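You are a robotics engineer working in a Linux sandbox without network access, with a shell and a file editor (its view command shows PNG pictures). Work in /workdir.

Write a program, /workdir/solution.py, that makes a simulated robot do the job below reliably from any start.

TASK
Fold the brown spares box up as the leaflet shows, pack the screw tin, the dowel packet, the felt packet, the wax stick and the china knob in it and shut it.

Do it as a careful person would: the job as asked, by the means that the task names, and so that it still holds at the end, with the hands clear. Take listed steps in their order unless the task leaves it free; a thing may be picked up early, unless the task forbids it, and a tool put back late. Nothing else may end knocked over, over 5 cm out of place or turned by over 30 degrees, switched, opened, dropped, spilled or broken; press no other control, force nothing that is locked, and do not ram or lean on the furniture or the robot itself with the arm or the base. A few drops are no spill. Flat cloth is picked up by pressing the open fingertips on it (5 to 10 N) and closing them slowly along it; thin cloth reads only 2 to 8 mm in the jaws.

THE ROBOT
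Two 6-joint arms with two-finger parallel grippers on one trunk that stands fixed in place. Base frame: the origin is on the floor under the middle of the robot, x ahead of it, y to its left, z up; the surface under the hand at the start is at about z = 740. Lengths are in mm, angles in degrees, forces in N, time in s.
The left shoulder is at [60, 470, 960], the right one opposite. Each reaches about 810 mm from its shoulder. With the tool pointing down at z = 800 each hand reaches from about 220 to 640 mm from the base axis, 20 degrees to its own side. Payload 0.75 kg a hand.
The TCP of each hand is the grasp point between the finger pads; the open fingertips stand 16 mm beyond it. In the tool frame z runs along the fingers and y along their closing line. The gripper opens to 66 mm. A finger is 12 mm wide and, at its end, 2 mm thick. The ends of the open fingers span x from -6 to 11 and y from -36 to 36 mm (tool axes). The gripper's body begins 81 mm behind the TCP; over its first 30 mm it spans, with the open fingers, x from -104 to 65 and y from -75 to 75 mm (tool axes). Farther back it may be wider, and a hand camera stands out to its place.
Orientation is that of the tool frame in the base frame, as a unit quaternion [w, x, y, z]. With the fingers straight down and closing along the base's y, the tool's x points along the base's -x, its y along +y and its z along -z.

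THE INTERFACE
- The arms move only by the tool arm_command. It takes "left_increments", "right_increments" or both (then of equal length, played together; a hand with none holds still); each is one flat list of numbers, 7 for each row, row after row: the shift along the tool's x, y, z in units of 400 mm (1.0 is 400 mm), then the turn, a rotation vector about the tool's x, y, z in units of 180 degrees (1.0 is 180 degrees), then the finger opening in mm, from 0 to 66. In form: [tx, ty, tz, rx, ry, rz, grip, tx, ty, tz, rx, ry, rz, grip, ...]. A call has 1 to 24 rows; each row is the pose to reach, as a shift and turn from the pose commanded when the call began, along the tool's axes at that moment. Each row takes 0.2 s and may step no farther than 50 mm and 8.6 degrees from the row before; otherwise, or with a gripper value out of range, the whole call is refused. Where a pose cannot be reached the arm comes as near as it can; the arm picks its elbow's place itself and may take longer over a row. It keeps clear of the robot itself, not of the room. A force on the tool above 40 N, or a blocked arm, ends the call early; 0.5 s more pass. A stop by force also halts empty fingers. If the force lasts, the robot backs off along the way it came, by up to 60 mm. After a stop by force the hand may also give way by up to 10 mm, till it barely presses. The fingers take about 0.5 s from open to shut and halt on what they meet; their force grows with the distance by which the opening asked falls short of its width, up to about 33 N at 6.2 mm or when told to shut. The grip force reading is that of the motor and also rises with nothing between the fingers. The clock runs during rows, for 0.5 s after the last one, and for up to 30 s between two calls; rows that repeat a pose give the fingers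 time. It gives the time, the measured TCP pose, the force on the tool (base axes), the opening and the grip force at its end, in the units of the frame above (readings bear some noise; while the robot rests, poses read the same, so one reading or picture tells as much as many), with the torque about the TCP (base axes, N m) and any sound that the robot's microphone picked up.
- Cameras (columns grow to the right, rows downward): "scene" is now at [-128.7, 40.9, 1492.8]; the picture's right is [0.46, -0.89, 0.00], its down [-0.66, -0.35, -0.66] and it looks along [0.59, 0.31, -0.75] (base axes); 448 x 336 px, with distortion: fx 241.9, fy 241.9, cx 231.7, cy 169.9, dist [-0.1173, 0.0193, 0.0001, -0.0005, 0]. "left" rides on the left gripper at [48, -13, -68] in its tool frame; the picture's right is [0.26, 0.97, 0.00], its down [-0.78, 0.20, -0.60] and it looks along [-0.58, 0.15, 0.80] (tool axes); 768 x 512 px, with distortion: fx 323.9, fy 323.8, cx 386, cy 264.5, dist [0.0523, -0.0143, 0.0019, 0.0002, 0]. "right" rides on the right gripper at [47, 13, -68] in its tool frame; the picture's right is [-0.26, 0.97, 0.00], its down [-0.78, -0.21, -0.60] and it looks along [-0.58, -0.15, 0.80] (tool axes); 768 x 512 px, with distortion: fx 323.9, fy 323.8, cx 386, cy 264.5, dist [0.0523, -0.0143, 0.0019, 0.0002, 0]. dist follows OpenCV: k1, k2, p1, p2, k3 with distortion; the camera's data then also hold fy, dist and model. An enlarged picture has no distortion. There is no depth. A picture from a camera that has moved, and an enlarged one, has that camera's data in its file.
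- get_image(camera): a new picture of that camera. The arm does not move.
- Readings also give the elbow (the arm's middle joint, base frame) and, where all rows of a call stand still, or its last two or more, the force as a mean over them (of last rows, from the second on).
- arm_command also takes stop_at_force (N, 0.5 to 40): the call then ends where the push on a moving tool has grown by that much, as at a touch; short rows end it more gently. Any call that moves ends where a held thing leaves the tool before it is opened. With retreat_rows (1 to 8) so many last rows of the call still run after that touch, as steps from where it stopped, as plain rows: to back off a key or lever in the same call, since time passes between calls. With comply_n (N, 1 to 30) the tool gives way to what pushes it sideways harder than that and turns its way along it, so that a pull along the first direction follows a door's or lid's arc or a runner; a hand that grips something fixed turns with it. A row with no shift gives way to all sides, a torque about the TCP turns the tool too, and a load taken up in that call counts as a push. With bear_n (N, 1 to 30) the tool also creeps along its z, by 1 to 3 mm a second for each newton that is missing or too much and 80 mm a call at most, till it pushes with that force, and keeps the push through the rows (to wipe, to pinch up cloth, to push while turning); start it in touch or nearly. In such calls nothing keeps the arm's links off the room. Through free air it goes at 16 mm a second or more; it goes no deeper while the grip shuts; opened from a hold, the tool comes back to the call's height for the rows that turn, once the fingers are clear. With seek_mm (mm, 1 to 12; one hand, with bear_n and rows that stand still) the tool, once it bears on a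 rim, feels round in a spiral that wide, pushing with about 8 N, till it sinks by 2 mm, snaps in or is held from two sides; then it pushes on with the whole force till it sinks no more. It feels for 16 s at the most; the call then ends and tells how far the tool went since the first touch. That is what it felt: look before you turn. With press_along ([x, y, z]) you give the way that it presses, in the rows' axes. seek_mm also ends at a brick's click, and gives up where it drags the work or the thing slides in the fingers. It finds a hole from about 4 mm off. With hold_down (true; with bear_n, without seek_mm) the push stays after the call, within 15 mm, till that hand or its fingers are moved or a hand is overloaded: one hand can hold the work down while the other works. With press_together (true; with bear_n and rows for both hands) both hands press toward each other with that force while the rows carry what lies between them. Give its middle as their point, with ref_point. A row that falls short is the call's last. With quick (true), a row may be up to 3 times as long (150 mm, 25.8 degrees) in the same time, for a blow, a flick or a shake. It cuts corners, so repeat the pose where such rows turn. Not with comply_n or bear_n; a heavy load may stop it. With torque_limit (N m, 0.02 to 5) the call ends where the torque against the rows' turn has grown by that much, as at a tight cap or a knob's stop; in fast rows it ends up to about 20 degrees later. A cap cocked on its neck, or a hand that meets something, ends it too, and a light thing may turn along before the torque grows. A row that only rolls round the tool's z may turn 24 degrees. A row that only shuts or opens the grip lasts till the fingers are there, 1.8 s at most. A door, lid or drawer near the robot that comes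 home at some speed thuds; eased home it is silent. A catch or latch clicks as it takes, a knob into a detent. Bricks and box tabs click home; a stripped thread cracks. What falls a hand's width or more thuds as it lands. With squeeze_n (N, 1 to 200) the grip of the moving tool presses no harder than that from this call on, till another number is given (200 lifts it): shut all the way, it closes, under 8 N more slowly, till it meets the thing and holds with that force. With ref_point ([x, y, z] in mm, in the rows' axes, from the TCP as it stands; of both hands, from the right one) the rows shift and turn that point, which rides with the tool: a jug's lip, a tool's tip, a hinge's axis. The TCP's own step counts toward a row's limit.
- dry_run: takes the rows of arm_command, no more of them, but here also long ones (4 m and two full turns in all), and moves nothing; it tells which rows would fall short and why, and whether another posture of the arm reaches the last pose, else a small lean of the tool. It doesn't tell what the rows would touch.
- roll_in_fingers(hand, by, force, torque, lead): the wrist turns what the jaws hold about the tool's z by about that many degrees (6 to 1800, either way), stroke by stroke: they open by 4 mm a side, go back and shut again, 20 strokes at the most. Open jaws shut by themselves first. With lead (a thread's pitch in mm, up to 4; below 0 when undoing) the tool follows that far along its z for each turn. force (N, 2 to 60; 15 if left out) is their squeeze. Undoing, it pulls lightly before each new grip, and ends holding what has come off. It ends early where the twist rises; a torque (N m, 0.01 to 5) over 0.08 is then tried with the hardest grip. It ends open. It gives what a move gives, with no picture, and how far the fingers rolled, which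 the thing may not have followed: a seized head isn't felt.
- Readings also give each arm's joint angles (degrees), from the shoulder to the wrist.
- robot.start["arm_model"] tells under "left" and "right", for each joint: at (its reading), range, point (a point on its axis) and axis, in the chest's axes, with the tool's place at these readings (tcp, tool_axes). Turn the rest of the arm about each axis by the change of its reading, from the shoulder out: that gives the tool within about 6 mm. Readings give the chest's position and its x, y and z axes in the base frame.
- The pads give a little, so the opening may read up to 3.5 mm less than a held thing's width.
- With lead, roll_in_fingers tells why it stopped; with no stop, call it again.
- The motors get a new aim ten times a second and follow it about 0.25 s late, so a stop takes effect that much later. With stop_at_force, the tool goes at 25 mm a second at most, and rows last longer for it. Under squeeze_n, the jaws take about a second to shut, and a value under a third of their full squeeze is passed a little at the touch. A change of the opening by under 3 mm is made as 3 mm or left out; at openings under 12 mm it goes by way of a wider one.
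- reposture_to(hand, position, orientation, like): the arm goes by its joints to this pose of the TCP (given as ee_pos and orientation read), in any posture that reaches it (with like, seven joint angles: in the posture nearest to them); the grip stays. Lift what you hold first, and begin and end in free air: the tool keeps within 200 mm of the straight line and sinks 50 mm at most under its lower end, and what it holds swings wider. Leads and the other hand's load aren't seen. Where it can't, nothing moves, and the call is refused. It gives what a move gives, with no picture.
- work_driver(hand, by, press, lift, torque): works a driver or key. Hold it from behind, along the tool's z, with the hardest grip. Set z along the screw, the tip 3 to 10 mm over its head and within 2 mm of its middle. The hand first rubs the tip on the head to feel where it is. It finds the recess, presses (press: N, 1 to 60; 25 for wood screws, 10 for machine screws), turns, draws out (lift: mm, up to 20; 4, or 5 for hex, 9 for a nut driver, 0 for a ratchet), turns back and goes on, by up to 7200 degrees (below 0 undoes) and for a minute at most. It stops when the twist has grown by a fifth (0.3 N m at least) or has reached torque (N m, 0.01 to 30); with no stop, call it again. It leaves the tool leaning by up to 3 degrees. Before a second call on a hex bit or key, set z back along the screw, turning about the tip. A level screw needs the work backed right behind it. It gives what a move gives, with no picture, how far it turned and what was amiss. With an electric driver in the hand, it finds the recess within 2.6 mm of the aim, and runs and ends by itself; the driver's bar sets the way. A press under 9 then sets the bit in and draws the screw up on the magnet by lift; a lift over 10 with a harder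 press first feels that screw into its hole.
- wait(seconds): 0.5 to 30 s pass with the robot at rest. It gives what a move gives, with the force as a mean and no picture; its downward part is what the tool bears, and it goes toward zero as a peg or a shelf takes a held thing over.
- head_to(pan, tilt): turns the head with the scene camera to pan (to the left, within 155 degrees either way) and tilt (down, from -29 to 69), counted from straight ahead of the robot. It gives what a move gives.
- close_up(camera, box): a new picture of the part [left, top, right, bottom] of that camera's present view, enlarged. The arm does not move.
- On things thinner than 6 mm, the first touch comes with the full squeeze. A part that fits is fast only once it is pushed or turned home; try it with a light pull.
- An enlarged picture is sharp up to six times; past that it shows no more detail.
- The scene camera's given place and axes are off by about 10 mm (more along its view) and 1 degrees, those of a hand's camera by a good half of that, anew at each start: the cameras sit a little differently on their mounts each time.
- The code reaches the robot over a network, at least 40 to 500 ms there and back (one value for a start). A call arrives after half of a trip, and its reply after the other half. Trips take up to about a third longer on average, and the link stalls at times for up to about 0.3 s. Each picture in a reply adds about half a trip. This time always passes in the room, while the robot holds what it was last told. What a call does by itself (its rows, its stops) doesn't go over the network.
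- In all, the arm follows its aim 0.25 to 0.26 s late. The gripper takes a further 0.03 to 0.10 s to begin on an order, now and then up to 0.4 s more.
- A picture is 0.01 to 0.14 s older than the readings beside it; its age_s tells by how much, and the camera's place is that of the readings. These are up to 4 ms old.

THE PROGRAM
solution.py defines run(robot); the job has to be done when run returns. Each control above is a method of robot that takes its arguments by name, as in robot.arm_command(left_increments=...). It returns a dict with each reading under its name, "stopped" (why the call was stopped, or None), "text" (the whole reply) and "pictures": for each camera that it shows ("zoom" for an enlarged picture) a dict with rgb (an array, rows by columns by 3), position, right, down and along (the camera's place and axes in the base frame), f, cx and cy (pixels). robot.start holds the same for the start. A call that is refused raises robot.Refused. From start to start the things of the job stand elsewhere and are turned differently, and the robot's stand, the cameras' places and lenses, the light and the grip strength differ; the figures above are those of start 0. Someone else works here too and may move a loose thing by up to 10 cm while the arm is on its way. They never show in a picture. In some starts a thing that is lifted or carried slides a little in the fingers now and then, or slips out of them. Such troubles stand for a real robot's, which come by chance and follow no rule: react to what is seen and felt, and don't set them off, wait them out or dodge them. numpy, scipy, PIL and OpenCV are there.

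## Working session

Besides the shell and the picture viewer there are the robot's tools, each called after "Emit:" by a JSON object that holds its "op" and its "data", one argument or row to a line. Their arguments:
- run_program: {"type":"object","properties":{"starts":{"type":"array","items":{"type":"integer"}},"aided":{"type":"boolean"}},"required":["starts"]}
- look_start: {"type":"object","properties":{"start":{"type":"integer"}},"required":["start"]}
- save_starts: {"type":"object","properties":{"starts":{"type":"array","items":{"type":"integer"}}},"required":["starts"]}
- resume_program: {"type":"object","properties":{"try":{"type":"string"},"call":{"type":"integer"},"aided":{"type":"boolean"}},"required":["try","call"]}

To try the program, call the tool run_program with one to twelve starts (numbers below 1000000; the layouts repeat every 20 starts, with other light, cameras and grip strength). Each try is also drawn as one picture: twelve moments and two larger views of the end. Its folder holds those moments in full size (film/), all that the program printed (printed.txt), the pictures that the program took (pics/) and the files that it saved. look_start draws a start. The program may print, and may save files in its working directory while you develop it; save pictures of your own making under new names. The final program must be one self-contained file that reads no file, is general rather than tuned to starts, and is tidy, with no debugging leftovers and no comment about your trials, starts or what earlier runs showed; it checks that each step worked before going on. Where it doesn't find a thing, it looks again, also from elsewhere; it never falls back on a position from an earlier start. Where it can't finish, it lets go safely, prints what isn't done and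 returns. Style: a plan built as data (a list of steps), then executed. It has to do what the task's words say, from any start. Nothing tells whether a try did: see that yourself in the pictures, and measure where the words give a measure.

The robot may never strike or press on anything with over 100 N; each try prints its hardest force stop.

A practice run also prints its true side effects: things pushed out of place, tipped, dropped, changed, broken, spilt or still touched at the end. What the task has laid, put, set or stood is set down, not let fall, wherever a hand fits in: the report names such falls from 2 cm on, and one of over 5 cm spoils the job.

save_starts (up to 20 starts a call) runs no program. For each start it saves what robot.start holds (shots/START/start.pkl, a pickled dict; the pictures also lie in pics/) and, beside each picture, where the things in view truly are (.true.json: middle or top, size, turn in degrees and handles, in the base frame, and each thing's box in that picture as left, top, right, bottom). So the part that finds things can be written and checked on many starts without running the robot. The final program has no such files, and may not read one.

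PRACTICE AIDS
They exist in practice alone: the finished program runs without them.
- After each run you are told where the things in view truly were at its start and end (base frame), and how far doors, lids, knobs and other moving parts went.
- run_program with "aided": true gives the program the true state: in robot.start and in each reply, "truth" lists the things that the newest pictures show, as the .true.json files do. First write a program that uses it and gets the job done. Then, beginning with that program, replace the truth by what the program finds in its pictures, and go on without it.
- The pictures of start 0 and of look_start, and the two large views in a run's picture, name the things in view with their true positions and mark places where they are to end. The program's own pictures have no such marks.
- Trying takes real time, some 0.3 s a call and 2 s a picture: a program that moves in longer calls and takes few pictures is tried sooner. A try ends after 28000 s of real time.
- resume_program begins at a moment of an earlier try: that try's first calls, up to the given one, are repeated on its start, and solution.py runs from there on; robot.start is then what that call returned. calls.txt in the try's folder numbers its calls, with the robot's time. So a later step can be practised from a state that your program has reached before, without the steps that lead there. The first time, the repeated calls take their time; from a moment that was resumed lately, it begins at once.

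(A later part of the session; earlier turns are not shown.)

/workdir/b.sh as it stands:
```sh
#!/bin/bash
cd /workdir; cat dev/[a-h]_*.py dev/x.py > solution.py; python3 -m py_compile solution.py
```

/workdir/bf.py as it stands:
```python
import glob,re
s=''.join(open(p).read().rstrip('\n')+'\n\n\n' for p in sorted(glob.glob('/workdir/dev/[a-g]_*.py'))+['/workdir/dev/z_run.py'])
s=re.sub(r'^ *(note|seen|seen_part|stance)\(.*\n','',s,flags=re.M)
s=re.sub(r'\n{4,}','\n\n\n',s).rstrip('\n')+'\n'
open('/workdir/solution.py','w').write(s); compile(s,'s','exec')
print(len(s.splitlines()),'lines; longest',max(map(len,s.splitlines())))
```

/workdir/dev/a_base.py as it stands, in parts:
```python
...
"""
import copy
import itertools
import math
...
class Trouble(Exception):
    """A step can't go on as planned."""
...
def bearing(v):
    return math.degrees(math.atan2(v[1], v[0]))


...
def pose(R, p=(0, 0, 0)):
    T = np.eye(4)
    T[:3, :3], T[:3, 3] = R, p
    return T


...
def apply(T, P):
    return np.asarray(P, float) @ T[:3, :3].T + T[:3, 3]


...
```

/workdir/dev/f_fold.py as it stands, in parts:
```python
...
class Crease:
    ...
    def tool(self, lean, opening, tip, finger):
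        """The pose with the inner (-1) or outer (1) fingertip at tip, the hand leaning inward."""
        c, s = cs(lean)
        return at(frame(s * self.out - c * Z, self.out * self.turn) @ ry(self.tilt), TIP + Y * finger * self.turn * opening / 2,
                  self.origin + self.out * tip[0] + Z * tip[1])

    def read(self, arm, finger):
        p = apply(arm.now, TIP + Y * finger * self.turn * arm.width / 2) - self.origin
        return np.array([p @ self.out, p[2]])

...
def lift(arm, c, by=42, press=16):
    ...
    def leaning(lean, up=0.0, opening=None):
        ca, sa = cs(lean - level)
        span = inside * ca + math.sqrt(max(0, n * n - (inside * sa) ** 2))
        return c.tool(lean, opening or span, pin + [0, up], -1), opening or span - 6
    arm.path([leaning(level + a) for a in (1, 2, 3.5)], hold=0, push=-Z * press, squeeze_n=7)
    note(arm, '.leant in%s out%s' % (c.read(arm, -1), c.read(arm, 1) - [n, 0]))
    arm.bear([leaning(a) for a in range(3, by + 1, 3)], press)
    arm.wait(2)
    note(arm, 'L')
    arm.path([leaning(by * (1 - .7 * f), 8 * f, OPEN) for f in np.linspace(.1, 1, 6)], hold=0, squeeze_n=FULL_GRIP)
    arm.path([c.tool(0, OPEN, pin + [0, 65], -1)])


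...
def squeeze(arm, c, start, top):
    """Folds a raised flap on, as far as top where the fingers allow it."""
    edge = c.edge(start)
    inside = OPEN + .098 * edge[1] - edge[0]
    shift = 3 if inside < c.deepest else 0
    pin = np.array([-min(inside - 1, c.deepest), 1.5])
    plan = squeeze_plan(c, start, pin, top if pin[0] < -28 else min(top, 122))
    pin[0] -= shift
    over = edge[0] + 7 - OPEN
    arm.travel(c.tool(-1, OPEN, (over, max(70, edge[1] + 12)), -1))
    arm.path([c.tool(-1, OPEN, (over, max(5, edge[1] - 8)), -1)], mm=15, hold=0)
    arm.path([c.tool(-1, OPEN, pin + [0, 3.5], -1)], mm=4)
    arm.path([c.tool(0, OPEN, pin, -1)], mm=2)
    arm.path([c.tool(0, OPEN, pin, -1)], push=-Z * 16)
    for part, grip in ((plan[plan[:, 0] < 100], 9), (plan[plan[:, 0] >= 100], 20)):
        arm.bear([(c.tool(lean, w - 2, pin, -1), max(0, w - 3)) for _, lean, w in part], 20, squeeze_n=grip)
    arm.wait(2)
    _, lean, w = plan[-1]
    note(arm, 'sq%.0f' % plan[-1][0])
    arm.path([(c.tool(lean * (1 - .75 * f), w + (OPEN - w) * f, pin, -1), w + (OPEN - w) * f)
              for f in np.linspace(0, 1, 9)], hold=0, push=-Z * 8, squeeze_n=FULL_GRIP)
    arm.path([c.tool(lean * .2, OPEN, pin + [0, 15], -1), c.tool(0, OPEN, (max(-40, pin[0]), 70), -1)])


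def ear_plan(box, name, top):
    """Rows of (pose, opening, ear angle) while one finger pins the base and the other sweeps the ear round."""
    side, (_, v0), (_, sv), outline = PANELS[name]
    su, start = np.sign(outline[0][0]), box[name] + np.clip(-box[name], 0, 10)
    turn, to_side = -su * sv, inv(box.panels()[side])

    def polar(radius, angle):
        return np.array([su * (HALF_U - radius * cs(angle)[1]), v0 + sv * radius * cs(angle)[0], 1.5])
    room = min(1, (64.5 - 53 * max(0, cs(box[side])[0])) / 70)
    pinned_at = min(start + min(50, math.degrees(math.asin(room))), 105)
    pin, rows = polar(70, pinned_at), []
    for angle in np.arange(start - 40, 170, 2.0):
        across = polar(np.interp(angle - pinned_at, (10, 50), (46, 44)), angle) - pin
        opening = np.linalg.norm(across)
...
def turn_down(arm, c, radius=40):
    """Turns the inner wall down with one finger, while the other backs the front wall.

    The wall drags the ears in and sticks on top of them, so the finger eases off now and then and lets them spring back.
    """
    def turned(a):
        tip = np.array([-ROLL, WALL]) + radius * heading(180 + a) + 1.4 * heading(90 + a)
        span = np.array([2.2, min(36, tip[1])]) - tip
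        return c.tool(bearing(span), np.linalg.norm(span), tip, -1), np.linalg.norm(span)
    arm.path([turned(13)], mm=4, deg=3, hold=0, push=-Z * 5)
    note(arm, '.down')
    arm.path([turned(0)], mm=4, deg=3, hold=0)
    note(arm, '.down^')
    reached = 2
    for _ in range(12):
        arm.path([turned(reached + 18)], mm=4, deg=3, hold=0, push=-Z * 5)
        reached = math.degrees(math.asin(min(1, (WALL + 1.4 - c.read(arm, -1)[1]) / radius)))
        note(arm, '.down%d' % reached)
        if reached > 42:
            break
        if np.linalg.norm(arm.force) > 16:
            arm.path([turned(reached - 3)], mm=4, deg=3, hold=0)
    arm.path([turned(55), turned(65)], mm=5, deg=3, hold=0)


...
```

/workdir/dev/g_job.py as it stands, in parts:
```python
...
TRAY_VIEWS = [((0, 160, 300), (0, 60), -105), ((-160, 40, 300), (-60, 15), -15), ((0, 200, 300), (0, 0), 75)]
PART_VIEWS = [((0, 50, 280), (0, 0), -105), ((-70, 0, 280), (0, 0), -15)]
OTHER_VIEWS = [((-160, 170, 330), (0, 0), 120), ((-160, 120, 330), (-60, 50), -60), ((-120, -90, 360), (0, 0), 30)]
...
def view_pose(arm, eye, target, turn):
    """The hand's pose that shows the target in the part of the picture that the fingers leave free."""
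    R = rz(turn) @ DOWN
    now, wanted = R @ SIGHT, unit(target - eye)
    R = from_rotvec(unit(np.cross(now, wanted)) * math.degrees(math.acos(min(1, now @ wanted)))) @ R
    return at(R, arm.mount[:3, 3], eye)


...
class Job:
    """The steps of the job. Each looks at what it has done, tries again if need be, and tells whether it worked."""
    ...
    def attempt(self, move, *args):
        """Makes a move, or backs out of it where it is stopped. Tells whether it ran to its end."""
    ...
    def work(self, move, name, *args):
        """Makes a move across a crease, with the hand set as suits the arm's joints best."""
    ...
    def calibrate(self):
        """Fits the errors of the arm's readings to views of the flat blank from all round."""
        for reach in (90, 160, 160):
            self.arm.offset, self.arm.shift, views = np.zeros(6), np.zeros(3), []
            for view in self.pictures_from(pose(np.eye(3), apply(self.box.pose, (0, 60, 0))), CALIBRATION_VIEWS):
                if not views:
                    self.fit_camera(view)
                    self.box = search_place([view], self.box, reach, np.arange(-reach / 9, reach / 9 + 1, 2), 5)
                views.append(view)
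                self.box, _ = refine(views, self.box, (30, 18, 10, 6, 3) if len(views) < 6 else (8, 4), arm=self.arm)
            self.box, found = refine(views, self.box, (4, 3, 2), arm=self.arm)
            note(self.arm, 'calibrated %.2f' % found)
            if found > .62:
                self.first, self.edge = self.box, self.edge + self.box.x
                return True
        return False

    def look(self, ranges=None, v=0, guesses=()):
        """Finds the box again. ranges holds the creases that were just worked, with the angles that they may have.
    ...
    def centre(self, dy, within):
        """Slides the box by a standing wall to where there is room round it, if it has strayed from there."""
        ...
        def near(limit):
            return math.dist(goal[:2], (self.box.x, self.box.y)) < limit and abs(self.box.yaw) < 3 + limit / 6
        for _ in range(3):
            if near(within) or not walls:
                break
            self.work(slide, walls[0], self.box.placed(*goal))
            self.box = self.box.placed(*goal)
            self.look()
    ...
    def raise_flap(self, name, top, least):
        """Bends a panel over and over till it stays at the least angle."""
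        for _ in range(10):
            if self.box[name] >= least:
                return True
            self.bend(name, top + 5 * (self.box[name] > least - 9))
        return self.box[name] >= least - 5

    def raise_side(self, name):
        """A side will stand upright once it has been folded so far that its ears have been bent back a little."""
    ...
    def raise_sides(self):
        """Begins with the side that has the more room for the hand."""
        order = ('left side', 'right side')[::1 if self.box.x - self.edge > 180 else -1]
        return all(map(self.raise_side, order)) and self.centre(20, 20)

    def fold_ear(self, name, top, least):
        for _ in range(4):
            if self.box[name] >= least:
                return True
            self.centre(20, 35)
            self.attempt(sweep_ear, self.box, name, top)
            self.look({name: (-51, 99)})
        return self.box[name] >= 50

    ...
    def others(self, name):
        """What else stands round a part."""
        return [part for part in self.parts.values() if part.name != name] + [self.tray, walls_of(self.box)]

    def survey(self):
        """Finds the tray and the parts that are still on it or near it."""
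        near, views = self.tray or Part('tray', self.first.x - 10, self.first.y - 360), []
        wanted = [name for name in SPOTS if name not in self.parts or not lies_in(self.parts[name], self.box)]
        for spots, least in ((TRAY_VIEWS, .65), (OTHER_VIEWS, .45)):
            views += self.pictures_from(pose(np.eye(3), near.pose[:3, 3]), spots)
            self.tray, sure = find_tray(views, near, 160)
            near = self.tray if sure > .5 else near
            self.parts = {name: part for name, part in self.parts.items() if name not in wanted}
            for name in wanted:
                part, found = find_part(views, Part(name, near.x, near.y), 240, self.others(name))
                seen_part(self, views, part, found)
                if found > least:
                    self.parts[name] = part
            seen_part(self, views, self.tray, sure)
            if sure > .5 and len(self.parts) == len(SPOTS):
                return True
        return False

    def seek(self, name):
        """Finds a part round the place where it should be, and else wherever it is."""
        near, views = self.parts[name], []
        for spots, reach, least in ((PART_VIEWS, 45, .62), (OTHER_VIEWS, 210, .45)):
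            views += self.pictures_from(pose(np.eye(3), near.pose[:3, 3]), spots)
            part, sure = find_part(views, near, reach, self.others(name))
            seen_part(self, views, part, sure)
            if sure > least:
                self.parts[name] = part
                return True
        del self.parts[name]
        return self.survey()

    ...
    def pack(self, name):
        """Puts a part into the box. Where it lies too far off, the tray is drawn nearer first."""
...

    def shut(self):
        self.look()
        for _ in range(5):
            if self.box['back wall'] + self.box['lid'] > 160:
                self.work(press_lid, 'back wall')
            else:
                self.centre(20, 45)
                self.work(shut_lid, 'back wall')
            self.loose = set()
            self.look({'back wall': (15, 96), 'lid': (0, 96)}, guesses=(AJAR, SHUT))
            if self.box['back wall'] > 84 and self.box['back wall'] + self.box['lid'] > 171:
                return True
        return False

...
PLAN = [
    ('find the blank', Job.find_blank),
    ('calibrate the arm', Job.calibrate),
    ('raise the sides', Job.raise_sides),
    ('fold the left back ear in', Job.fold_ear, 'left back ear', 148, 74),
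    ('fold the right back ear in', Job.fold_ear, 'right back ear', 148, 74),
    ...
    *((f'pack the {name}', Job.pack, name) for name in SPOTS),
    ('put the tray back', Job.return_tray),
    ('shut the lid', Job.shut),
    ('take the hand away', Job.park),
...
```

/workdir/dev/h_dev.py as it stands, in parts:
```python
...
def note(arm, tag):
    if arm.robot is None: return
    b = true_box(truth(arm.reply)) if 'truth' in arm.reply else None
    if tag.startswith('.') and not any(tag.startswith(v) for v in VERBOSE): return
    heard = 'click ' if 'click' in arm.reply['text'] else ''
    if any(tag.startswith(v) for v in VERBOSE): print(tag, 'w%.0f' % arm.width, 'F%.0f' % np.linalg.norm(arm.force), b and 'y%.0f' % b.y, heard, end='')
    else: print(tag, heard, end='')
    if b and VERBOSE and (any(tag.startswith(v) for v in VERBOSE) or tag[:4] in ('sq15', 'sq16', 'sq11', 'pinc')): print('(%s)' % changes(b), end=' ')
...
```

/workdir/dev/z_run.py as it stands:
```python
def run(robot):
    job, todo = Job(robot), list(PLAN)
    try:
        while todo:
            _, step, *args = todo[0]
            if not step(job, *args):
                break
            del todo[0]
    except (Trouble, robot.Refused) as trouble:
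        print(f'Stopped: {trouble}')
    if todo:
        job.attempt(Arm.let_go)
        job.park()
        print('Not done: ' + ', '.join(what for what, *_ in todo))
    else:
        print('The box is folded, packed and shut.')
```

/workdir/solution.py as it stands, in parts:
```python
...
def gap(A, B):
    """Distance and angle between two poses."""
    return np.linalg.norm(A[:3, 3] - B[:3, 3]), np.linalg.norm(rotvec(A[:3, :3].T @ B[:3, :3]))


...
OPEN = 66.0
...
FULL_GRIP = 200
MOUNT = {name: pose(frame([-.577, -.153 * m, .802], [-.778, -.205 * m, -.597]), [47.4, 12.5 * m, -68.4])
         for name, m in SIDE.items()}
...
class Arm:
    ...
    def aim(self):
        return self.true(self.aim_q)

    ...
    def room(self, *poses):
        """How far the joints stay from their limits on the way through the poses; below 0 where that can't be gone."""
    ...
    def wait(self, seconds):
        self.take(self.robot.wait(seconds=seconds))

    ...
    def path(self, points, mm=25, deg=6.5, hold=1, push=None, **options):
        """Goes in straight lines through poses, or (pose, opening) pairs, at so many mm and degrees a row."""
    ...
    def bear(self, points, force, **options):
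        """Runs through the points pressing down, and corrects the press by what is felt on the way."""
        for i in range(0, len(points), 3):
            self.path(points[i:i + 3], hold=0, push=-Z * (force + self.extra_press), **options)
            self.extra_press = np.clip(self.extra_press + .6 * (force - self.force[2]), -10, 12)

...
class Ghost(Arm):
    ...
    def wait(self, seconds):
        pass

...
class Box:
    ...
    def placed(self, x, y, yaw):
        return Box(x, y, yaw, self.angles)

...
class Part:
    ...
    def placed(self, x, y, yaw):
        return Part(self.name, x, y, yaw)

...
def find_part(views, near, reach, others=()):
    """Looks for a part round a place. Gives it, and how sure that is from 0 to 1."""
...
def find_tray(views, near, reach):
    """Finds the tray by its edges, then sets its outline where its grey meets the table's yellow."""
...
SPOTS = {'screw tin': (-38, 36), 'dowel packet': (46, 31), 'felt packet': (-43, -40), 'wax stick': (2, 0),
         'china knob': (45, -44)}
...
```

```bash
cd /workdir && cp dev/f_fold.py old/f_fold_134.py && cp dev/g_job.py old/g_job_134.py && python3 - <<'E'
import re
def sub(p,a,b):
    s=open(p).read(); assert s.count(a)==1,(p,a,s.count(a)); open(p,'w').write(s.replace(a,b))
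f='dev/f_fold.py'
sub(f,'''    for part, grip in ((plan[plan[:, 0] < 100], 9), (plan[plan[:, 0] >= 100], 20)):
        arm.bear([(c.tool(lean, w - 2, pin, -1), max(0, w - 3)) for _, lean, w in part], 20, squeeze_n=grip)
    arm.wait(2)
    _, lean, w = plan[-1]
    note(arm, 'sq%.0f' % plan[-1][0])
    arm.path([(c.tool(lean * (1 - .75 * f), w + (OPEN - w) * f, pin, -1), w + (OPEN - w) * f)
              for f in np.linspace(0, 1, 9)], hold=0, push=-Z * 8, squeeze_n=FULL_GRIP)
    arm.path([c.tool(lean * .2, OPEN, pin + [0, 15], -1), c.tool(0, OPEN, (max(-40, pin[0]), 70), -1)])
''','''    try:
        for part, grip in ((plan[plan[:, 0] < 100], 9), (plan[plan[:, 0] >= 100], 20)):
            arm.bear([(c.tool(lean, w - 2, pin, -1), max(0, w - 3)) for _, lean, w in part], 20, squeeze_n=grip)
        arm.wait(2)
        note(arm, 'sq%.0f' % plan[-1][0])
    finally:
        release_flap(arm, c, pin)


def release_flap(arm, c, pin):
    """Opens the hand and sets it upright while one finger still pins the card, which would else hang in the fingers.

    The fingers answer sooner than the arm does, so the press is eased before they open.
    """
    for press in (8, 4, 0):
        with contextlib.suppress(Trouble):
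            arm.path([arm.aim], hold=0, push=-Z * press)
            lean, w = bearing([-arm.aim[2, 2], arm.aim[:3, 2] @ c.out]), min(OPEN, arm.width + 2)
            arm.path([(c.tool(lean * (1 - .75 * f), w + (OPEN - w) * f, pin, -1), w + (OPEN - w) * f)
                      for f in np.linspace(0, 1, 10) ** 1.3], hold=0, push=-Z * press, squeeze_n=FULL_GRIP)
            return arm.path([c.tool(lean * .2, OPEN, pin + [0, 15], -1), c.tool(0, OPEN, (max(-40, pin[0]), 70), -1)])
    raise Trouble(f'the {c.name} does not come free')
''')
sub(f,'''    note(arm, 'L')
''','''    note(arm, 'L')
    arm.path([arm.aim], hold=0, push=-Z * 8)
''')
sub('dev/a_base.py','import copy\n','import contextlib\nimport copy\n')
g='dev/g_job.py'
sub(g,'''            return math.dist(goal[:2], (self.box.x, self.box.y)) < limit and abs(self.box.yaw) < 3 + limit / 6
        for _ in range(3):
            if near(within) or not walls:
                break
            self.work(slide, walls[0], self.box.placed(*goal))
''','''            return (math.dist(goal[:2], (self.box.x, self.box.y)) < limit and goal[0] - self.box.x < 10 + limit / 4
                    and abs(self.box.yaw) < 3 + limit / 6)
        for choice in (0, 0, -1, -1):
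            if near(within) or not walls:
                break
            far_first = goal[0] - self.box.x > 12
            self.work(slide, sorted(walls, reverse=far_first)[choice], self.box.placed(*goal))
''')
sub(g,'''        for _ in range(10):
            if self.box[name] > 76:
''','''        for _ in range(10):
            if 'left' in name and self.box.x - self.edge < 155 and self.box['right side'] < 58:
                return False
            if self.box[name] > 76:
''')
sub(g,'''        """Begins with the side that has the more room for the hand."""
        order = ('left side', 'right side')[::1 if self.box.x - self.edge > 180 else -1]
        return all(map(self.raise_side, order)) and self.centre(20, 20)
''','''        """The left side is put off while it lies too near the robot; the right one then serves to draw the box away."""
        left = self.box.x - self.edge > 180 and self.raise_side('left side')
        return self.raise_side('right side') and (left or self.raise_side('left side')) and self.centre(20, 20)
''')
sub(g,'''            self.centre(20, 35)
            self.attempt(sweep_ear, self.box, name, top)
            self.look({name: (-51, 99)})
''','''            if self.centre(20, 35):
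                self.attempt(sweep_ear, self.box, name, top)
                self.look({name: (-51, 99)})
''')
sub(g,'''            self.tray, sure = find_tray(views, near, 160)
''','''            if not views:
                continue
            self.tray, sure = find_tray(views, near, 160)
''')
sub(g,'''            part, sure = find_part(views, near, reach, self.others(name))
''','''            part, sure = find_part(views, near, reach, self.others(name)) if views else (near, 0)
''')
sub('dev/z_run.py','except (Trouble, robot.Refused) as trouble:','except Exception as trouble:')
E
sed -i 's/far_first = goal\[0\] - self.box.x > 12/far_first = bool(goal[0] - self.box.x > 12)/' dev/g_job.py
cat > /tmp/reach.py <<'E'
import re
src=open('/workdir/solution.py').read()
exec(src)
class A(Arm):
    def __init__(s): s.name='left'; s.offset=np.zeros(6); s.shift=np.zeros(3); s.mount=MOUNT['left']
a=A()
for y in (150,100,50,0,-50,-100,-150):
    row=[]
    for x in (250,300,350,400,450,500,550):
        o=pose(np.eye(3),(x,y,744))
        row.append('/'.join(''.join('1' if a.room(view_pose(a,apply(o,e),apply(o,(*t,0)),r))>3 else '.' for e,t,r in V) for V in (PART_VIEWS,OTHER_VIEWS,TRAY_VIEWS)))
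    print('%5d'%y,' '.join(row))
E
python3 bf.py; python3 /tmp/reach.py
```

```text
1833 lines; longest 130
  150 11/111/111 11/111/111 11/.11/111 11/111/111 11/111/111 11/111/111 .1/11./111
  100 11/111/111 11/111/111 11/111/111 11/.11/111 11/111/111 .1/11./111 ../11./111
   50 11/111/111 11/111/111 11/111/111 11/11./111 .1/.1./111 ../11./111 ../11./.11
    0 11/11./111 11/11./111 11/11./111 .1/11./111 ../11./111 ../11./111 ../11./.11
  -50 11/11./111 .1/11./111 ../11./111 ../11./111 ../11./111 ../.1./..1 ../11./..1
 -100 ../11./111 ../11./111 ../11./111 ../11./111 ../11./..1 ../1../..1 ../.../..1
 -150 ../11./1.1 ../11./1.1 ../11./..1 ../1../..1 ../1../..1 ../1../..1 ../1../..1
```

```bash
cd /workdir && cat > dev/x.py <<'E'
RESUME=None; STOP=8; VERBOSE=[]; MAXLOOK=0
def shove(job):
    b = job.box.placed(job.edge + 113, job.box.y, -13)
    job.work(slide, 'right side', b); job.box = b; job.look(); print('AT %.0f %.0f edge %.0f' % (job.box.x, job.box.yaw, job.edge)); return True
PLAN.insert(4, ('shove', shove))
E
./b.sh
```

```text
(no output)
```

Emit:
{"op": "run_program", "data": {
  "starts": [408,409,229,309],
  "aided": true
}}

```text
start 408: the program ran to its end; ended at 903 s after 613 calls; force stops 1, the hardest at 40 N; side effects: none; picture: runs/135_start408/film.png
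truly, at the start (base frame, mm): brown spares box middle [398.0, 423.0, 741.0], turned -24.0 degrees; screw tin middle [463.0, 124.0, 753.0], turned -100.0 degrees; brown spares box inside top [399.0, 424.0, 743.0], turned -24.0 degrees; dowel packet middle [368.0, 116.0, 753.0], turned -94.0 degrees; felt packet middle [446.0, 41.0, 752.0], turned -108.0 degrees; wax stick middle [348.0, 2.0, 752.0], turned -105.0 degrees; china knob middle [434.0, -36.0, 756.0], turned -100.0 degrees; flat grey tray middle [403.0, 51.0, 745.0], turned -100.0 degrees; brown spares box front wall middle [353.0, 323.0, 741.0], turned to -0.0 degrees (shut 90.0, open 0.0); brown spares box wall top middle [341.0, 295.0, 741.0], turned to -0.0 degrees (shut 90.0, open 0.0); brown spares box inner wall middle [328.0, 267.0, 741.0], turned to -0.0 degrees (shut 90.0, open 0.0); brown spares box left front ear middle [241.0, 375.0, 741.0], turned to -0.0 degrees (shut 90.0, open 0.0); brown spares box right front ear middle [467.0, 274.0, 741.0], turned to -0.0 degrees (shut 90.0, open 0.0); brown spares box left side middle [285.0, 473.0, 741.0], turned to 0.0 degrees (shut 90.0, open 0.0); brown spares box right side middle [511.0, 372.0, 741.0], turned to 0.0 degrees (shut 90.0, open 0.0); brown spares box back wall middle [443.0, 522.0, 741.0], turned to -0.0 degrees (shut 90.0, open 0.0)
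truly, at the end (base frame, mm): brown spares box middle [389.0, 441.0, 742.0], turned -1.0 degrees; screw tin middle [463.0, 124.0, 753.0], turned -100.0 degrees; brown spares box inside top [389.0, 442.0, 743.0], turned -1.0 degrees; dowel packet middle [368.0, 116.0, 753.0], turned -94.0 degrees; felt packet middle [446.0, 41.0, 752.0], turned -108.0 degrees; wax stick middle [348.0, 2.0, 752.0], turned -105.0 degrees; china knob middle [434.0, -36.0, 756.0], turned -100.0 degrees; brown spares box right front ear middle [458.0, 358.0, 771.0], turned to 82.1 degrees (shut 90.0, open 0.0); brown spares box left front ear middle [312.0, 358.0, 776.0], turned to 80.6 degrees (shut 90.0, open 0.0); brown spares box wall top middle [387.0, 300.0, 742.0], turned to 0.5 degrees (shut 90.0, open 0.0); brown spares box front wall middle [388.0, 331.0, 742.0], turned to -0.0 degrees (shut 90.0, open 0.0); brown spares box inner wall middle [387.0, 270.0, 742.0], turned to 0.0 degrees (shut 90.0, open 0.0); brown spares box right side middle [488.0, 440.0, 769.0], turned to 85.1 degrees (shut 90.0, open 0.0); brown spares box left side middle [285.0, 442.0, 768.0], turned to 75.2 degrees (shut 90.0, open 0.0); brown spares box right back ear middle [460.0, 522.0, 771.0], turned to 81.4 degrees (shut 90.0, open 0.0); brown spares box left back ear middle [314.0, 524.0, 776.0], turned to 80.7 degrees (shut 90.0, open 0.0)
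truly, parts that move: brown spares box front wall turns from 90 (shut) to 0 (open) degrees: -0 at the start, -0.1 to 0.5 on the way, -0 at the end; brown spares box wall top turns from 90 (shut) to 0 (open) degrees: -0 at the start, -0 to 0.5 on the way, 0.5 at the end; brown spares box inner wall turns from 90 (shut) to 0 (open) degrees: -0 at the start, -0 to -0 on the way, 0 at the end; brown spares box left front ear turns from 90 (shut) to 0 (open) degrees: -0 at the start, -29.6 to 142.6 on the way, 80.6 at the end; brown spares box right front ear turns from 90 (shut) to 0 (open) degrees: -0 at the start, -42.9 to 143.8 on the way, 82.1 at the end; brown spares box left side turns from 90 (shut) to 0 (open) degrees: 0 at the start, 0 to 147.3 on the way, 75.2 at the end; brown spares box right side turns from 90 (shut) to 0 (open) degrees: 0 at the start, 0 to 151.9 on the way, 85.1 at the end; brown spares box back wall turns from 90 (shut) to 0 (open) degrees: -0 at the start, -3 to 0.1 on the way, 0 at the end

0@0 
1@1 calibrated 0.95 
2@61 L >rs=16 B-8+4-1| STOP [('squeeze', 1083), ('bear', 329)] extra1 [-0.4 -1.4 22.3] [-1.   1.6  5.6] Backing off from squeeze: stopped in row 10 (left hand): the force on the tool passed its limit at 40 N (the readings are from after the stop); the commanded pose is now the measured one
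>rs=30 B-16+9-2| sq90 >rs=54| sq162 >rs=84 rfe=-6 rbe=-5 B-10+5-1| >| [t10 m25]sq164 >rs=91 rfe=-19 rbe=-19 B-20+0-1| >| [t0 m14]L >ls=21 B+9+1+1| ~squeeze1083 sq76 >ls=41| sq121 >ls=71| sq152 >ls=82 lfe=-12 lbe=-12 B+9+0+0| >| 
3@430 ear143 >ls=77 lbe=81| 
4@466 >| AT 333 -13 edge 222

5@487 >| ear145 >rs=84 rbe=83 B-11-8-3| 
6@543 ear139 >lfe=79| 
7@578 ear141 >rfe=81| 
8@613

start 409: the program ran to its end; ended at 978 s after 626 calls; force stops 0; side effects: none; picture: runs/135_start409/film.png
truly, at the start (base frame, mm): brown spares box middle [380.0, 404.0, 741.0], turned 23.0 degrees; screw tin middle [378.0, -69.0, 753.0], turned 113.0 degrees; brown spares box inside top [379.0, 405.0, 743.0], turned 23.0 degrees; dowel packet middle [453.0, -11.0, 753.0], turned 119.0 degrees; felt packet middle [347.0, 10.0, 752.0], turned 105.0 degrees; wax stick middle [408.0, 96.0, 752.0], turned 108.0 degrees; china knob middle [314.0, 81.0, 756.0], turned 113.0 degrees; brown spares box front wall middle [423.0, 303.0, 741.0], turned to -0.0 degrees (shut 90.0, open 0.0); brown spares box wall top middle [435.0, 275.0, 741.0], turned to -0.0 degrees (shut 90.0, open 0.0); brown spares box inner wall middle [447.0, 247.0, 741.0], turned to -0.0 degrees (shut 90.0, open 0.0); brown spares box left front ear middle [308.0, 256.0, 741.0], turned to -0.0 degrees (shut 90.0, open 0.0); brown spares box left side middle [266.0, 355.0, 741.0], turned to 0.0 degrees (shut 90.0, open 0.0); flat grey tray middle [388.0, 25.0, 745.0], turned 113.0 degrees; brown spares box right front ear middle [536.0, 353.0, 741.0], turned to -0.0 degrees (shut 90.0, open 0.0); brown spares box right side middle [494.0, 452.0, 741.0], turned to -0.0 degrees (shut 90.0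, open 0.0); brown spares box back wall middle [337.0, 504.0, 741.0], turned to -0.0 degrees (shut 90.0, open 0.0)
truly, at the end (base frame, mm): brown spares box middle [395.0, 427.0, 742.0], turned -1.0 degrees; screw tin middle [378.0, -69.0, 753.0], turned 113.0 degrees; brown spares box inside top [395.0, 429.0, 743.0], turned -1.0 degrees; dowel packet middle [453.0, -11.0, 753.0], turned 119.0 degrees; felt packet middle [347.0, 10.0, 752.0], turned 105.0 degrees; wax stick middle [408.0, 96.0, 752.0], turned 108.0 degrees; china knob middle [314.0, 81.0, 756.0], turned 113.0 degrees; brown spares box right front ear middle [466.0, 343.0, 774.0], turned to 82.5 degrees (shut 90.0, open 0.0); brown spares box left front ear middle [321.0, 345.0, 773.0], turned to 79.9 degrees (shut 90.0, open 0.0); brown spares box wall top middle [391.0, 287.0, 742.0], turned to 0.7 degrees (shut 90.0, open 0.0); brown spares box front wall middle [392.0, 318.0, 742.0], turned to -0.0 degrees (shut 90.0, open 0.0); brown spares box inner wall middle [391.0, 257.0, 742.0], turned to 0.0 degrees (shut 90.0, open 0.0); brown spares box right side middle [497.0, 425.0, 769.0], turned to 78.4 degrees (shut 90.0, open 0.0); brown spares box left side middle [295.0, 429.0, 769.0], turned to 82.4 degrees (shut 90.0, open 0.0); brown spares box right back ear middle [470.0, 508.0, 774.0], turned to 81.6 degrees (shut 90.0, open 0.0); brown spares box left back ear middle [325.0, 513.0, 773.0], turned to 78.5 degrees (shut 90.0, open 0.0)
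truly, parts that move: brown spares box front wall turns from 90 (shut) to 0 (open) degrees: -0 at the start, -0.5 to 0.1 on the way, -0 at the end; brown spares box wall top turns from 90 (shut) to 0 (open) degrees: -0 at the start, -0 to 0.7 on the way, 0.7 at the end; brown spares box inner wall turns from 90 (shut) to 0 (open) degrees: -0 at the start, -0 to -0 on the way, 0 at the end; brown spares box left front ear turns from 90 (shut) to 0 (open) degrees: -0 at the start, -46.8 to 140.3 on the way, 79.9 at the end; brown spares box left side turns from 90 (shut) to 0 (open) degrees: 0 at the start, 0 to 151.2 on the way, 82.4 at the end; brown spares box right front ear turns from 90 (shut) to 0 (open) degrees: -0 at the start, -28.5 to 145.7 on the way, 82.5 at the end; brown spares box right side turns from 90 (shut) to 0 (open) degrees: -0 at the start, -0 to 148.6 on the way, 78.4 at the end; brown spares box back wall turns from 90 (shut) to 0 (open) degrees: -0 at the start, -2.9 to 0.1 on the way, 0 at the end

0@0 
1@1 calibrated 0.79 
2@61 L ~lift1036 ~lift1036 >rs=22 B-13-4-0| sq77 ~release1097 ~release1097 >rs=44 B-14-3-1| sq156 >rs=85 rfe=-4 rbe=-4 B-9-1-1| >| [t5 m24]sq164 >rs=89 rfe=-12 rbe=-13 B-20+0-0| >| [t0 m14]L >ls=1 B+10+1+1| ~lift1033 L >ls=18 B+14+1+1| sq71 ~release1097 >ls=40 B+15+3+1| >| sq122 >ls=70| sq153 ~release1097 >ls=85 lfe=-21 lbe=-21 B+8+0+1| 
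3@443 ear138 >ls=78 lbe=79 B+27-5+8| 
4@479 >| AT 329 -13 edge 216

5@500 >| ear148 >rs=77 rbe=83| 
6@556 ear135 >ls=83 lfe=80| 
7@591 ear140 >rfe=82| 
8@626

start 229: the program ran to its end; ended at 1048 s after 619 calls; force stops 0; side effects: none; picture: runs/135_start229/film.png
truly, at the start (base frame, mm): brown spares box middle [380.0, 404.0, 741.0], turned 23.0 degrees; screw tin middle [378.0, -69.0, 753.0], turned 113.0 degrees; brown spares box inside top [379.0, 405.0, 743.0], turned 23.0 degrees; dowel packet middle [453.0, -11.0, 753.0], turned 119.0 degrees; felt packet middle [347.0, 10.0, 752.0], turned 105.0 degrees; wax stick middle [408.0, 96.0, 752.0], turned 108.0 degrees; china knob middle [314.0, 81.0, 756.0], turned 113.0 degrees; brown spares box left front ear middle [308.0, 256.0, 741.0], turned to -0.0 degrees (shut 90.0, open 0.0); brown spares box front wall middle [423.0, 303.0, 741.0], turned to -0.0 degrees (shut 90.0, open 0.0); brown spares box wall top middle [435.0, 275.0, 741.0], turned to -0.0 degrees (shut 90.0, open 0.0); brown spares box inner wall middle [447.0, 247.0, 741.0], turned to -0.0 degrees (shut 90.0, open 0.0); flat grey tray middle [388.0, 25.0, 745.0], turned 113.0 degrees; brown spares box left side middle [266.0, 355.0, 741.0], turned to 0.0 degrees (shut 90.0, open 0.0); brown spares box right front ear middle [536.0, 353.0, 741.0], turned to -0.0 degrees (shut 90.0, open 0.0); brown spares box right side middle [494.0, 452.0, 741.0], turned to -0.0 degrees (shut 90.0, open 0.0); brown spares box left back ear middle [223.0, 454.0, 741.0], turned to 0.0 degrees (shut 90.0, open 0.0)
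truly, at the end (base frame, mm): brown spares box middle [397.0, 427.0, 742.0], turned -1.0 degrees; screw tin middle [378.0, -69.0, 753.0], turned 113.0 degrees; brown spares box inside top [397.0, 428.0, 743.0], turned -1.0 degrees; dowel packet middle [453.0, -11.0, 753.0], turned 119.0 degrees; felt packet middle [347.0, 10.0, 752.0], turned 105.0 degrees; wax stick middle [408.0, 96.0, 752.0], turned 108.0 degrees; china knob middle [314.0, 81.0, 756.0], turned 113.0 degrees; brown spares box right front ear middle [467.0, 344.0, 773.0], turned to 83.1 degrees (shut 90.0, open 0.0); brown spares box left front ear middle [326.0, 343.0, 771.0], turned to 77.6 degrees (shut 90.0, open 0.0); brown spares box front wall middle [395.0, 317.0, 742.0], turned to -0.0 degrees (shut 90.0, open 0.0); brown spares box wall top middle [395.0, 286.0, 742.0], turned to 0.4 degrees (shut 90.0, open 0.0); brown spares box inner wall middle [395.0, 256.0, 742.0], turned to 0.0 degrees (shut 90.0, open 0.0); brown spares box right side middle [497.0, 425.0, 769.0], turned to 82.4 degrees (shut 90.0, open 0.0); brown spares box left side middle [298.0, 428.0, 769.0], turned to 85.9 degrees (shut 90.0, open 0.0); brown spares box right back ear middle [469.0, 508.0, 773.0], turned to 83.0 degrees (shut 90.0, open 0.0); brown spares box left back ear middle [328.0, 511.0, 771.0], turned to 78.8 degrees (shut 90.0, open 0.0)
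truly, parts that move: brown spares box left front ear turns from 90 (shut) to 0 (open) degrees: -0 at the start, -49.6 to 135.1 on the way, 77.6 at the end; brown spares box front wall turns from 90 (shut) to 0 (open) degrees: -0 at the start, -0.8 to 0.5 on the way, -0 at the end; brown spares box wall top turns from 90 (shut) to 0 (open) degrees: -0 at the start, -0 to 0.7 on the way, 0.4 at the end; brown spares box inner wall turns from 90 (shut) to 0 (open) degrees: -0 at the start, -0 to -0 on the way, 0 at the end; brown spares box left side turns from 90 (shut) to 0 (open) degrees: 0 at the start, 0 to 152.4 on the way, 85.9 at the end; brown spares box right front ear turns from 90 (shut) to 0 (open) degrees: -0 at the start, -34.9 to 143.9 on the way, 83.1 at the end; brown spares box right side turns from 90 (shut) to 0 (open) degrees: -0 at the start, -0 to 149.9 on the way, 82.4 at the end; brown spares box left back ear turns from 90 (shut) to 0 (open) degrees: 0 at the start, -49.6 to 138.1 on the way, 78.8 at the end

0@0 
1@1 calibrated 0.78 
2@60 L >rs=14 B-8-2-0| ~squeeze1083 sq66 >rs=27 B-18-3-1| sq85 >rs=48| sq159 >rs=84 B-13-3-1| >| [t5 m24]sq165 >rs=89 rfe=-15 rbe=-15 B-19-0-0| >| [t0 m15]L >ls=23 B+12+1+1| sq79 ~release1097 >ls=45| sq152 >ls=82 lfe=-9 lbe=-9| sq155 ~release1097 >ls=90 lfe=-25 lbe=-25| >| 
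3@435 ear139 >ls=80 lbe=79 B+30-6+10| 
4@471 >lfe=-21| AT 333 -13 edge 220

5@492 >lfe=-25| ear148 >rs=83 rbe=84| 
6@549 ear133 >ls=86 lfe=77| 
7@584 ear143 >rfe=83| 
8@619

start 309: the program ran to its end; ended at 1565 s after 947 calls; force stops 1, the hardest at 40 N; side effects: none; picture: runs/135_start309/film.png
truly, at the start (base frame, mm): brown spares box middle [380.0, 404.0, 741.0], turned 23.0 degrees; screw tin middle [378.0, -69.0, 753.0], turned 113.0 degrees; brown spares box inside top [379.0, 405.0, 743.0], turned 23.0 degrees; dowel packet middle [453.0, -11.0, 753.0], turned 119.0 degrees; felt packet middle [347.0, 10.0, 752.0], turned 105.0 degrees; wax stick middle [408.0, 96.0, 752.0], turned 108.0 degrees; china knob middle [314.0, 81.0, 756.0], turned 113.0 degrees; flat grey tray middle [388.0, 25.0, 745.0], turned 113.0 degrees; brown spares box front wall middle [423.0, 303.0, 741.0], turned to -0.0 degrees (shut 90.0, open 0.0); brown spares box wall top middle [435.0, 275.0, 741.0], turned to -0.0 degrees (shut 90.0, open 0.0); brown spares box inner wall middle [447.0, 247.0, 741.0], turned to -0.0 degrees (shut 90.0, open 0.0); brown spares box right front ear middle [536.0, 353.0, 741.0], turned to -0.0 degrees (shut 90.0, open 0.0); brown spares box right side middle [494.0, 452.0, 741.0], turned to -0.0 degrees (shut 90.0, open 0.0); brown spares box left front ear middle [308.0, 256.0, 741.0], turned to -0.0 degrees (shut 90.0, open 0.0); brown spares box left side middle [266.0, 355.0, 741.0], turned to 0.0 degrees (shut 90.0, open 0.0); brown spares box back wall middle [337.0, 504.0, 741.0], turned to -0.0 degrees (shut 90.0, open 0.0)
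truly, at the end (base frame, mm): brown spares box middle [396.0, 425.0, 742.0], turned -1.0 degrees; screw tin middle [378.0, -69.0, 753.0], turned 113.0 degrees; brown spares box inside top [396.0, 426.0, 743.0], turned -1.0 degrees; dowel packet middle [453.0, -11.0, 753.0], turned 119.0 degrees; felt packet middle [347.0, 10.0, 752.0], turned 105.0 degrees; wax stick middle [408.0, 96.0, 752.0], turned 108.0 degrees; china knob middle [314.0, 81.0, 756.0], turned 113.0 degrees; brown spares box right front ear middle [469.0, 342.0, 775.0], turned to 83.3 degrees (shut 90.0, open 0.0); brown spares box left front ear middle [324.0, 341.0, 772.0], turned to 76.4 degrees (shut 90.0, open 0.0); brown spares box wall top middle [394.0, 285.0, 742.0], turned to 0.4 degrees (shut 90.0, open 0.0); brown spares box front wall middle [395.0, 315.0, 742.0], turned to -0.0 degrees (shut 90.0, open 0.0); brown spares box inner wall middle [394.0, 254.0, 742.0], turned to 0.0 degrees (shut 90.0, open 0.0); brown spares box right side middle [498.0, 423.0, 769.0], turned to 77.6 degrees (shut 90.0, open 0.0); brown spares box left side middle [296.0, 426.0, 769.0], turned to 83.2 degrees (shut 90.0, open 0.0); brown spares box right back ear middle [471.0, 506.0, 775.0], turned to 82.0 degrees (shut 90.0, open 0.0); brown spares box left back ear middle [326.0, 508.0, 772.0], turned to 81.7 degrees (shut 90.0, open 0.0)
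truly, parts that move: brown spares box front wall turns from 90 (shut) to 0 (open) degrees: -0 at the start, -0.8 to 0.7 on the way, -0 at the end; brown spares box wall top turns from 90 (shut) to 0 (open) degrees: -0 at the start, -0 to 0.6 on the way, 0.4 at the end; brown spares box inner wall turns from 90 (shut) to 0 (open) degrees: -0 at the start, -0.1 to -0 on the way, 0 at the end; brown spares box right front ear turns from 90 (shut) to 0 (open) degrees: -0 at the start, -28.5 to 144.4 on the way, 83.3 at the end; brown spares box right side turns from 90 (shut) to 0 (open) degrees: -0 at the start, -0 to 148.6 on the way, 77.6 at the end; brown spares box left front ear turns from 90 (shut) to 0 (open) degrees: -0 at the start, -49.3 to 133.2 on the way, 76.4 at the end; brown spares box left side turns from 90 (shut) to 0 (open) degrees: 0 at the start, -0.1 to 152.2 on the way, 83.2 at the end; brown spares box back wall turns from 90 (shut) to 0 (open) degrees: -0 at the start, -4.7 to 1 on the way, 0 at the end

0@0 
1@1 calibrated 0.80 
2@61 L >rs=-0 B-10-2-0| L >rs=6 B-9-3-1| ~lift1033 L >rs=22 B-15-4-1| sq77 >rs=38 B-12-2-0| sq121 >rs=5 B-43-6-5 ERR rs:5/12| L >rs=20| sq74 >rs=26 B-21-2-1| [t0 m12]sq83 >rs=45 B-9-1-1| [t0 m9]sq157 >rs=83 B-12-0-1| >| [t5 m24]sq164 >rs=88 rfe=-12 rbe=-12 B-24+3-2| >| [t0 m14]L >ls=11 B+10-0+1| sq63 ~release1097 >ls=33 B+10+1+1| sq121 >ls=67 B+10+1+1| sq153 ~release1097 >ls=83 lfe=-9 lbe=-9 B+17+1+0| >| ~squeeze1083 sq155 >ls=84 B+16+0+1| sq157 ~release1097 STOP [('squeeze', 1087), ('release_flap', 1099)] extra-6 [-9.7  0.3 19.3] [-3.6  0.5  1.4] >ls=89 lfe=-25 lbe=-25 B+14-0+0| >| 
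3@710 ear138 >lbe=50 B+43-17+11| >| ear148 >ls=80 lbe=82| 
4@799 >| AT 332 -13 edge 218

5@820 >| ear149 >rs=77 rbe=83| 
6@877 ear130 >ls=83 lfe=77| 
7@912 ear140 >rfe=83| 
8@947
```

```bash
cd /workdir && python3 - <<'E'
def sub(p,a,b):
    s=open(p).read(); assert s.count(a)==1,(p,a,s.count(a)); open(p,'w').write(s.replace(a,b))
f='dev/f_fold.py'
sub(f,'''    for press in (8, 4, 0):
''','''    for press in np.array([8, 4, 0]) + min(0, arm.extra_press):
''')
g='dev/g_job.py'
sub(g,'''        for _ in range(10):
            if 'left' in name''','''        for _ in range(14):
            if 'left' in name''')
sub(g,'''        for _ in range(10):
            if self.box[name] >= least:
''','''        for _ in range(12):
            if self.box[name] >= least:
''')
sub(g,'''    def shut(self):
        self.look()
''','''    def check_load(self):
        """Where the box has moved since the parts were laid in, finds them anew and packs what lies beside it."""
        before = self.box
        self.look()
        if gap(before.pose, self.box.pose)[0] < 15:
            return True
        return all(self.seek(name) for name in SPOTS) and all(self.pack(name) for name in SPOTS)

    def shut(self):
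''')
sub(g,'''    ('put the tray back', Job.return_tray),
''','''    ('check that all is in the box', Job.check_load),
    ('put the tray back', Job.return_tray),
''')
sub(g,'''    def shut(self):
''','''    def shut(self):
        self.look()
''')
E
echo 'RESUME=None; STOP=None; VERBOSE=[]; MAXLOOK=0' > dev/x.py; python3 bf.py; python3 -m pyflakes solution.py 2>/dev/null; cp solution.py old/final_e.py; diff old/final_d.py solution.py
```

```text
1842 lines; longest 130
4a5
> import contextlib
1027a1029
>     arm.path([arm.aim], hold=0, push=-Z * 8)
1072,1078c1074,1094
<     for part, grip in ((plan[plan[:, 0] < 100], 9), (plan[plan[:, 0] >= 100], 20)):
<         arm.bear([(c.tool(lean, w - 2, pin, -1), max(0, w - 3)) for _, lean, w in part], 20, squeeze_n=grip)
<     arm.wait(2)
<     _, lean, w = plan[-1]
<     arm.path([(c.tool(lean * (1 - .75 * f), w + (OPEN - w) * f, pin, -1), w + (OPEN - w) * f)
<               for f in np.linspace(0, 1, 9)], hold=0, push=-Z * 8, squeeze_n=FULL_GRIP)
<     arm.path([c.tool(lean * .2, OPEN, pin + [0, 15], -1), c.tool(0, OPEN, (max(-40, pin[0]), 70), -1)])
---
>     try:
>         for part, grip in ((plan[plan[:, 0] < 100], 9), (plan[plan[:, 0] >= 100], 20)):
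>             arm.bear([(c.tool(lean, w - 2, pin, -1), max(0, w - 3)) for _, lean, w in part], 20, squeeze_n=grip)
>         arm.wait(2)
>     finally:
>         release_flap(arm, c, pin)
> 
> 
> def release_flap(arm, c, pin):
>     """Opens the hand and sets it upright while one finger still pins the card, which would else hang in the fingers.
> 
>     The fingers answer sooner than the arm does, so the press is eased before they open.
>     """
>     for press in np.array([8, 4, 0]) + min(0, arm.extra_press):
>         with contextlib.suppress(Trouble):
>             arm.path([arm.aim], hold=0, push=-Z * press)
>             lean, w = bearing([-arm.aim[2, 2], arm.aim[:3, 2] @ c.out]), min(OPEN, arm.width + 2)
>             arm.path([(c.tool(lean * (1 - .75 * f), w + (OPEN - w) * f, pin, -1), w + (OPEN - w) * f)
>                       for f in np.linspace(0, 1, 10) ** 1.3], hold=0, push=-Z * press, squeeze_n=FULL_GRIP)
>             return arm.path([c.tool(lean * .2, OPEN, pin + [0, 15], -1), c.tool(0, OPEN, (max(-40, pin[0]), 70), -1)])
>     raise Trouble(f'the {c.name} does not come free')
1576,1577c1592,1594
<             return math.dist(goal[:2], (self.box.x, self.box.y)) < limit and abs(self.box.yaw) < 3 + limit / 6
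<         for _ in range(3):
---
>             return (math.dist(goal[:2], (self.box.x, self.box.y)) < limit and goal[0] - self.box.x < 10 + limit / 4
>                     and abs(self.box.yaw) < 3 + limit / 6)
>         for choice in (0, 0, -1, -1):
1580c1597,1598
<             self.work(slide, walls[0], self.box.placed(*goal))
---
>             far_first = bool(goal[0] - self.box.x > 12)
>             self.work(slide, sorted(walls, reverse=far_first)[choice], self.box.placed(*goal))
1599c1617
<         for _ in range(10):
---
>         for _ in range(12):
1608c1626,1628
<         for _ in range(10):
---
>         for _ in range(14):
>             if 'left' in name and self.box.x - self.edge < 155 and self.box['right side'] < 58:
>                 return False
1617,1619c1637,1639
<         """Begins with the side that has the more room for the hand."""
<         order = ('left side', 'right side')[::1 if self.box.x - self.edge > 180 else -1]
<         return all(map(self.raise_side, order)) and self.centre(20, 20)
---
>         """The left side is put off while it lies too near the robot; the right one then serves to draw the box away."""
>         left = self.box.x - self.edge > 180 and self.raise_side('left side')
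>         return self.raise_side('right side') and (left or self.raise_side('left side')) and self.centre(20, 20)
1625,1627c1645,1647
<             self.centre(20, 35)
<             self.attempt(sweep_ear, self.box, name, top)
<             self.look({name: (-51, 99)})
---
>             if self.centre(20, 35):
>                 self.attempt(sweep_ear, self.box, name, top)
>                 self.look({name: (-51, 99)})
1680a1701,1702
>             if not views:
>                 continue
1697c1719
<             part, sure = find_part(views, near, reach, self.others(name))
---
>             part, sure = find_part(views, near, reach, self.others(name)) if views else (near, 0)
1752a1775,1782
>     def check_load(self):
>         """Where the box has moved since the parts were laid in, finds them anew and packs what lies beside it."""
>         before = self.box
>         self.look()
>         if gap(before.pose, self.box.pose)[0] < 15:
>             return True
>         return all(self.seek(name) for name in SPOTS) and all(self.pack(name) for name in SPOTS)
> 
1789a1820
>     ('check that all is in the box', Job.check_load),
1804c1835
<     except (Trouble, robot.Refused) as trouble:
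---
>     except Exception as trouble:
```

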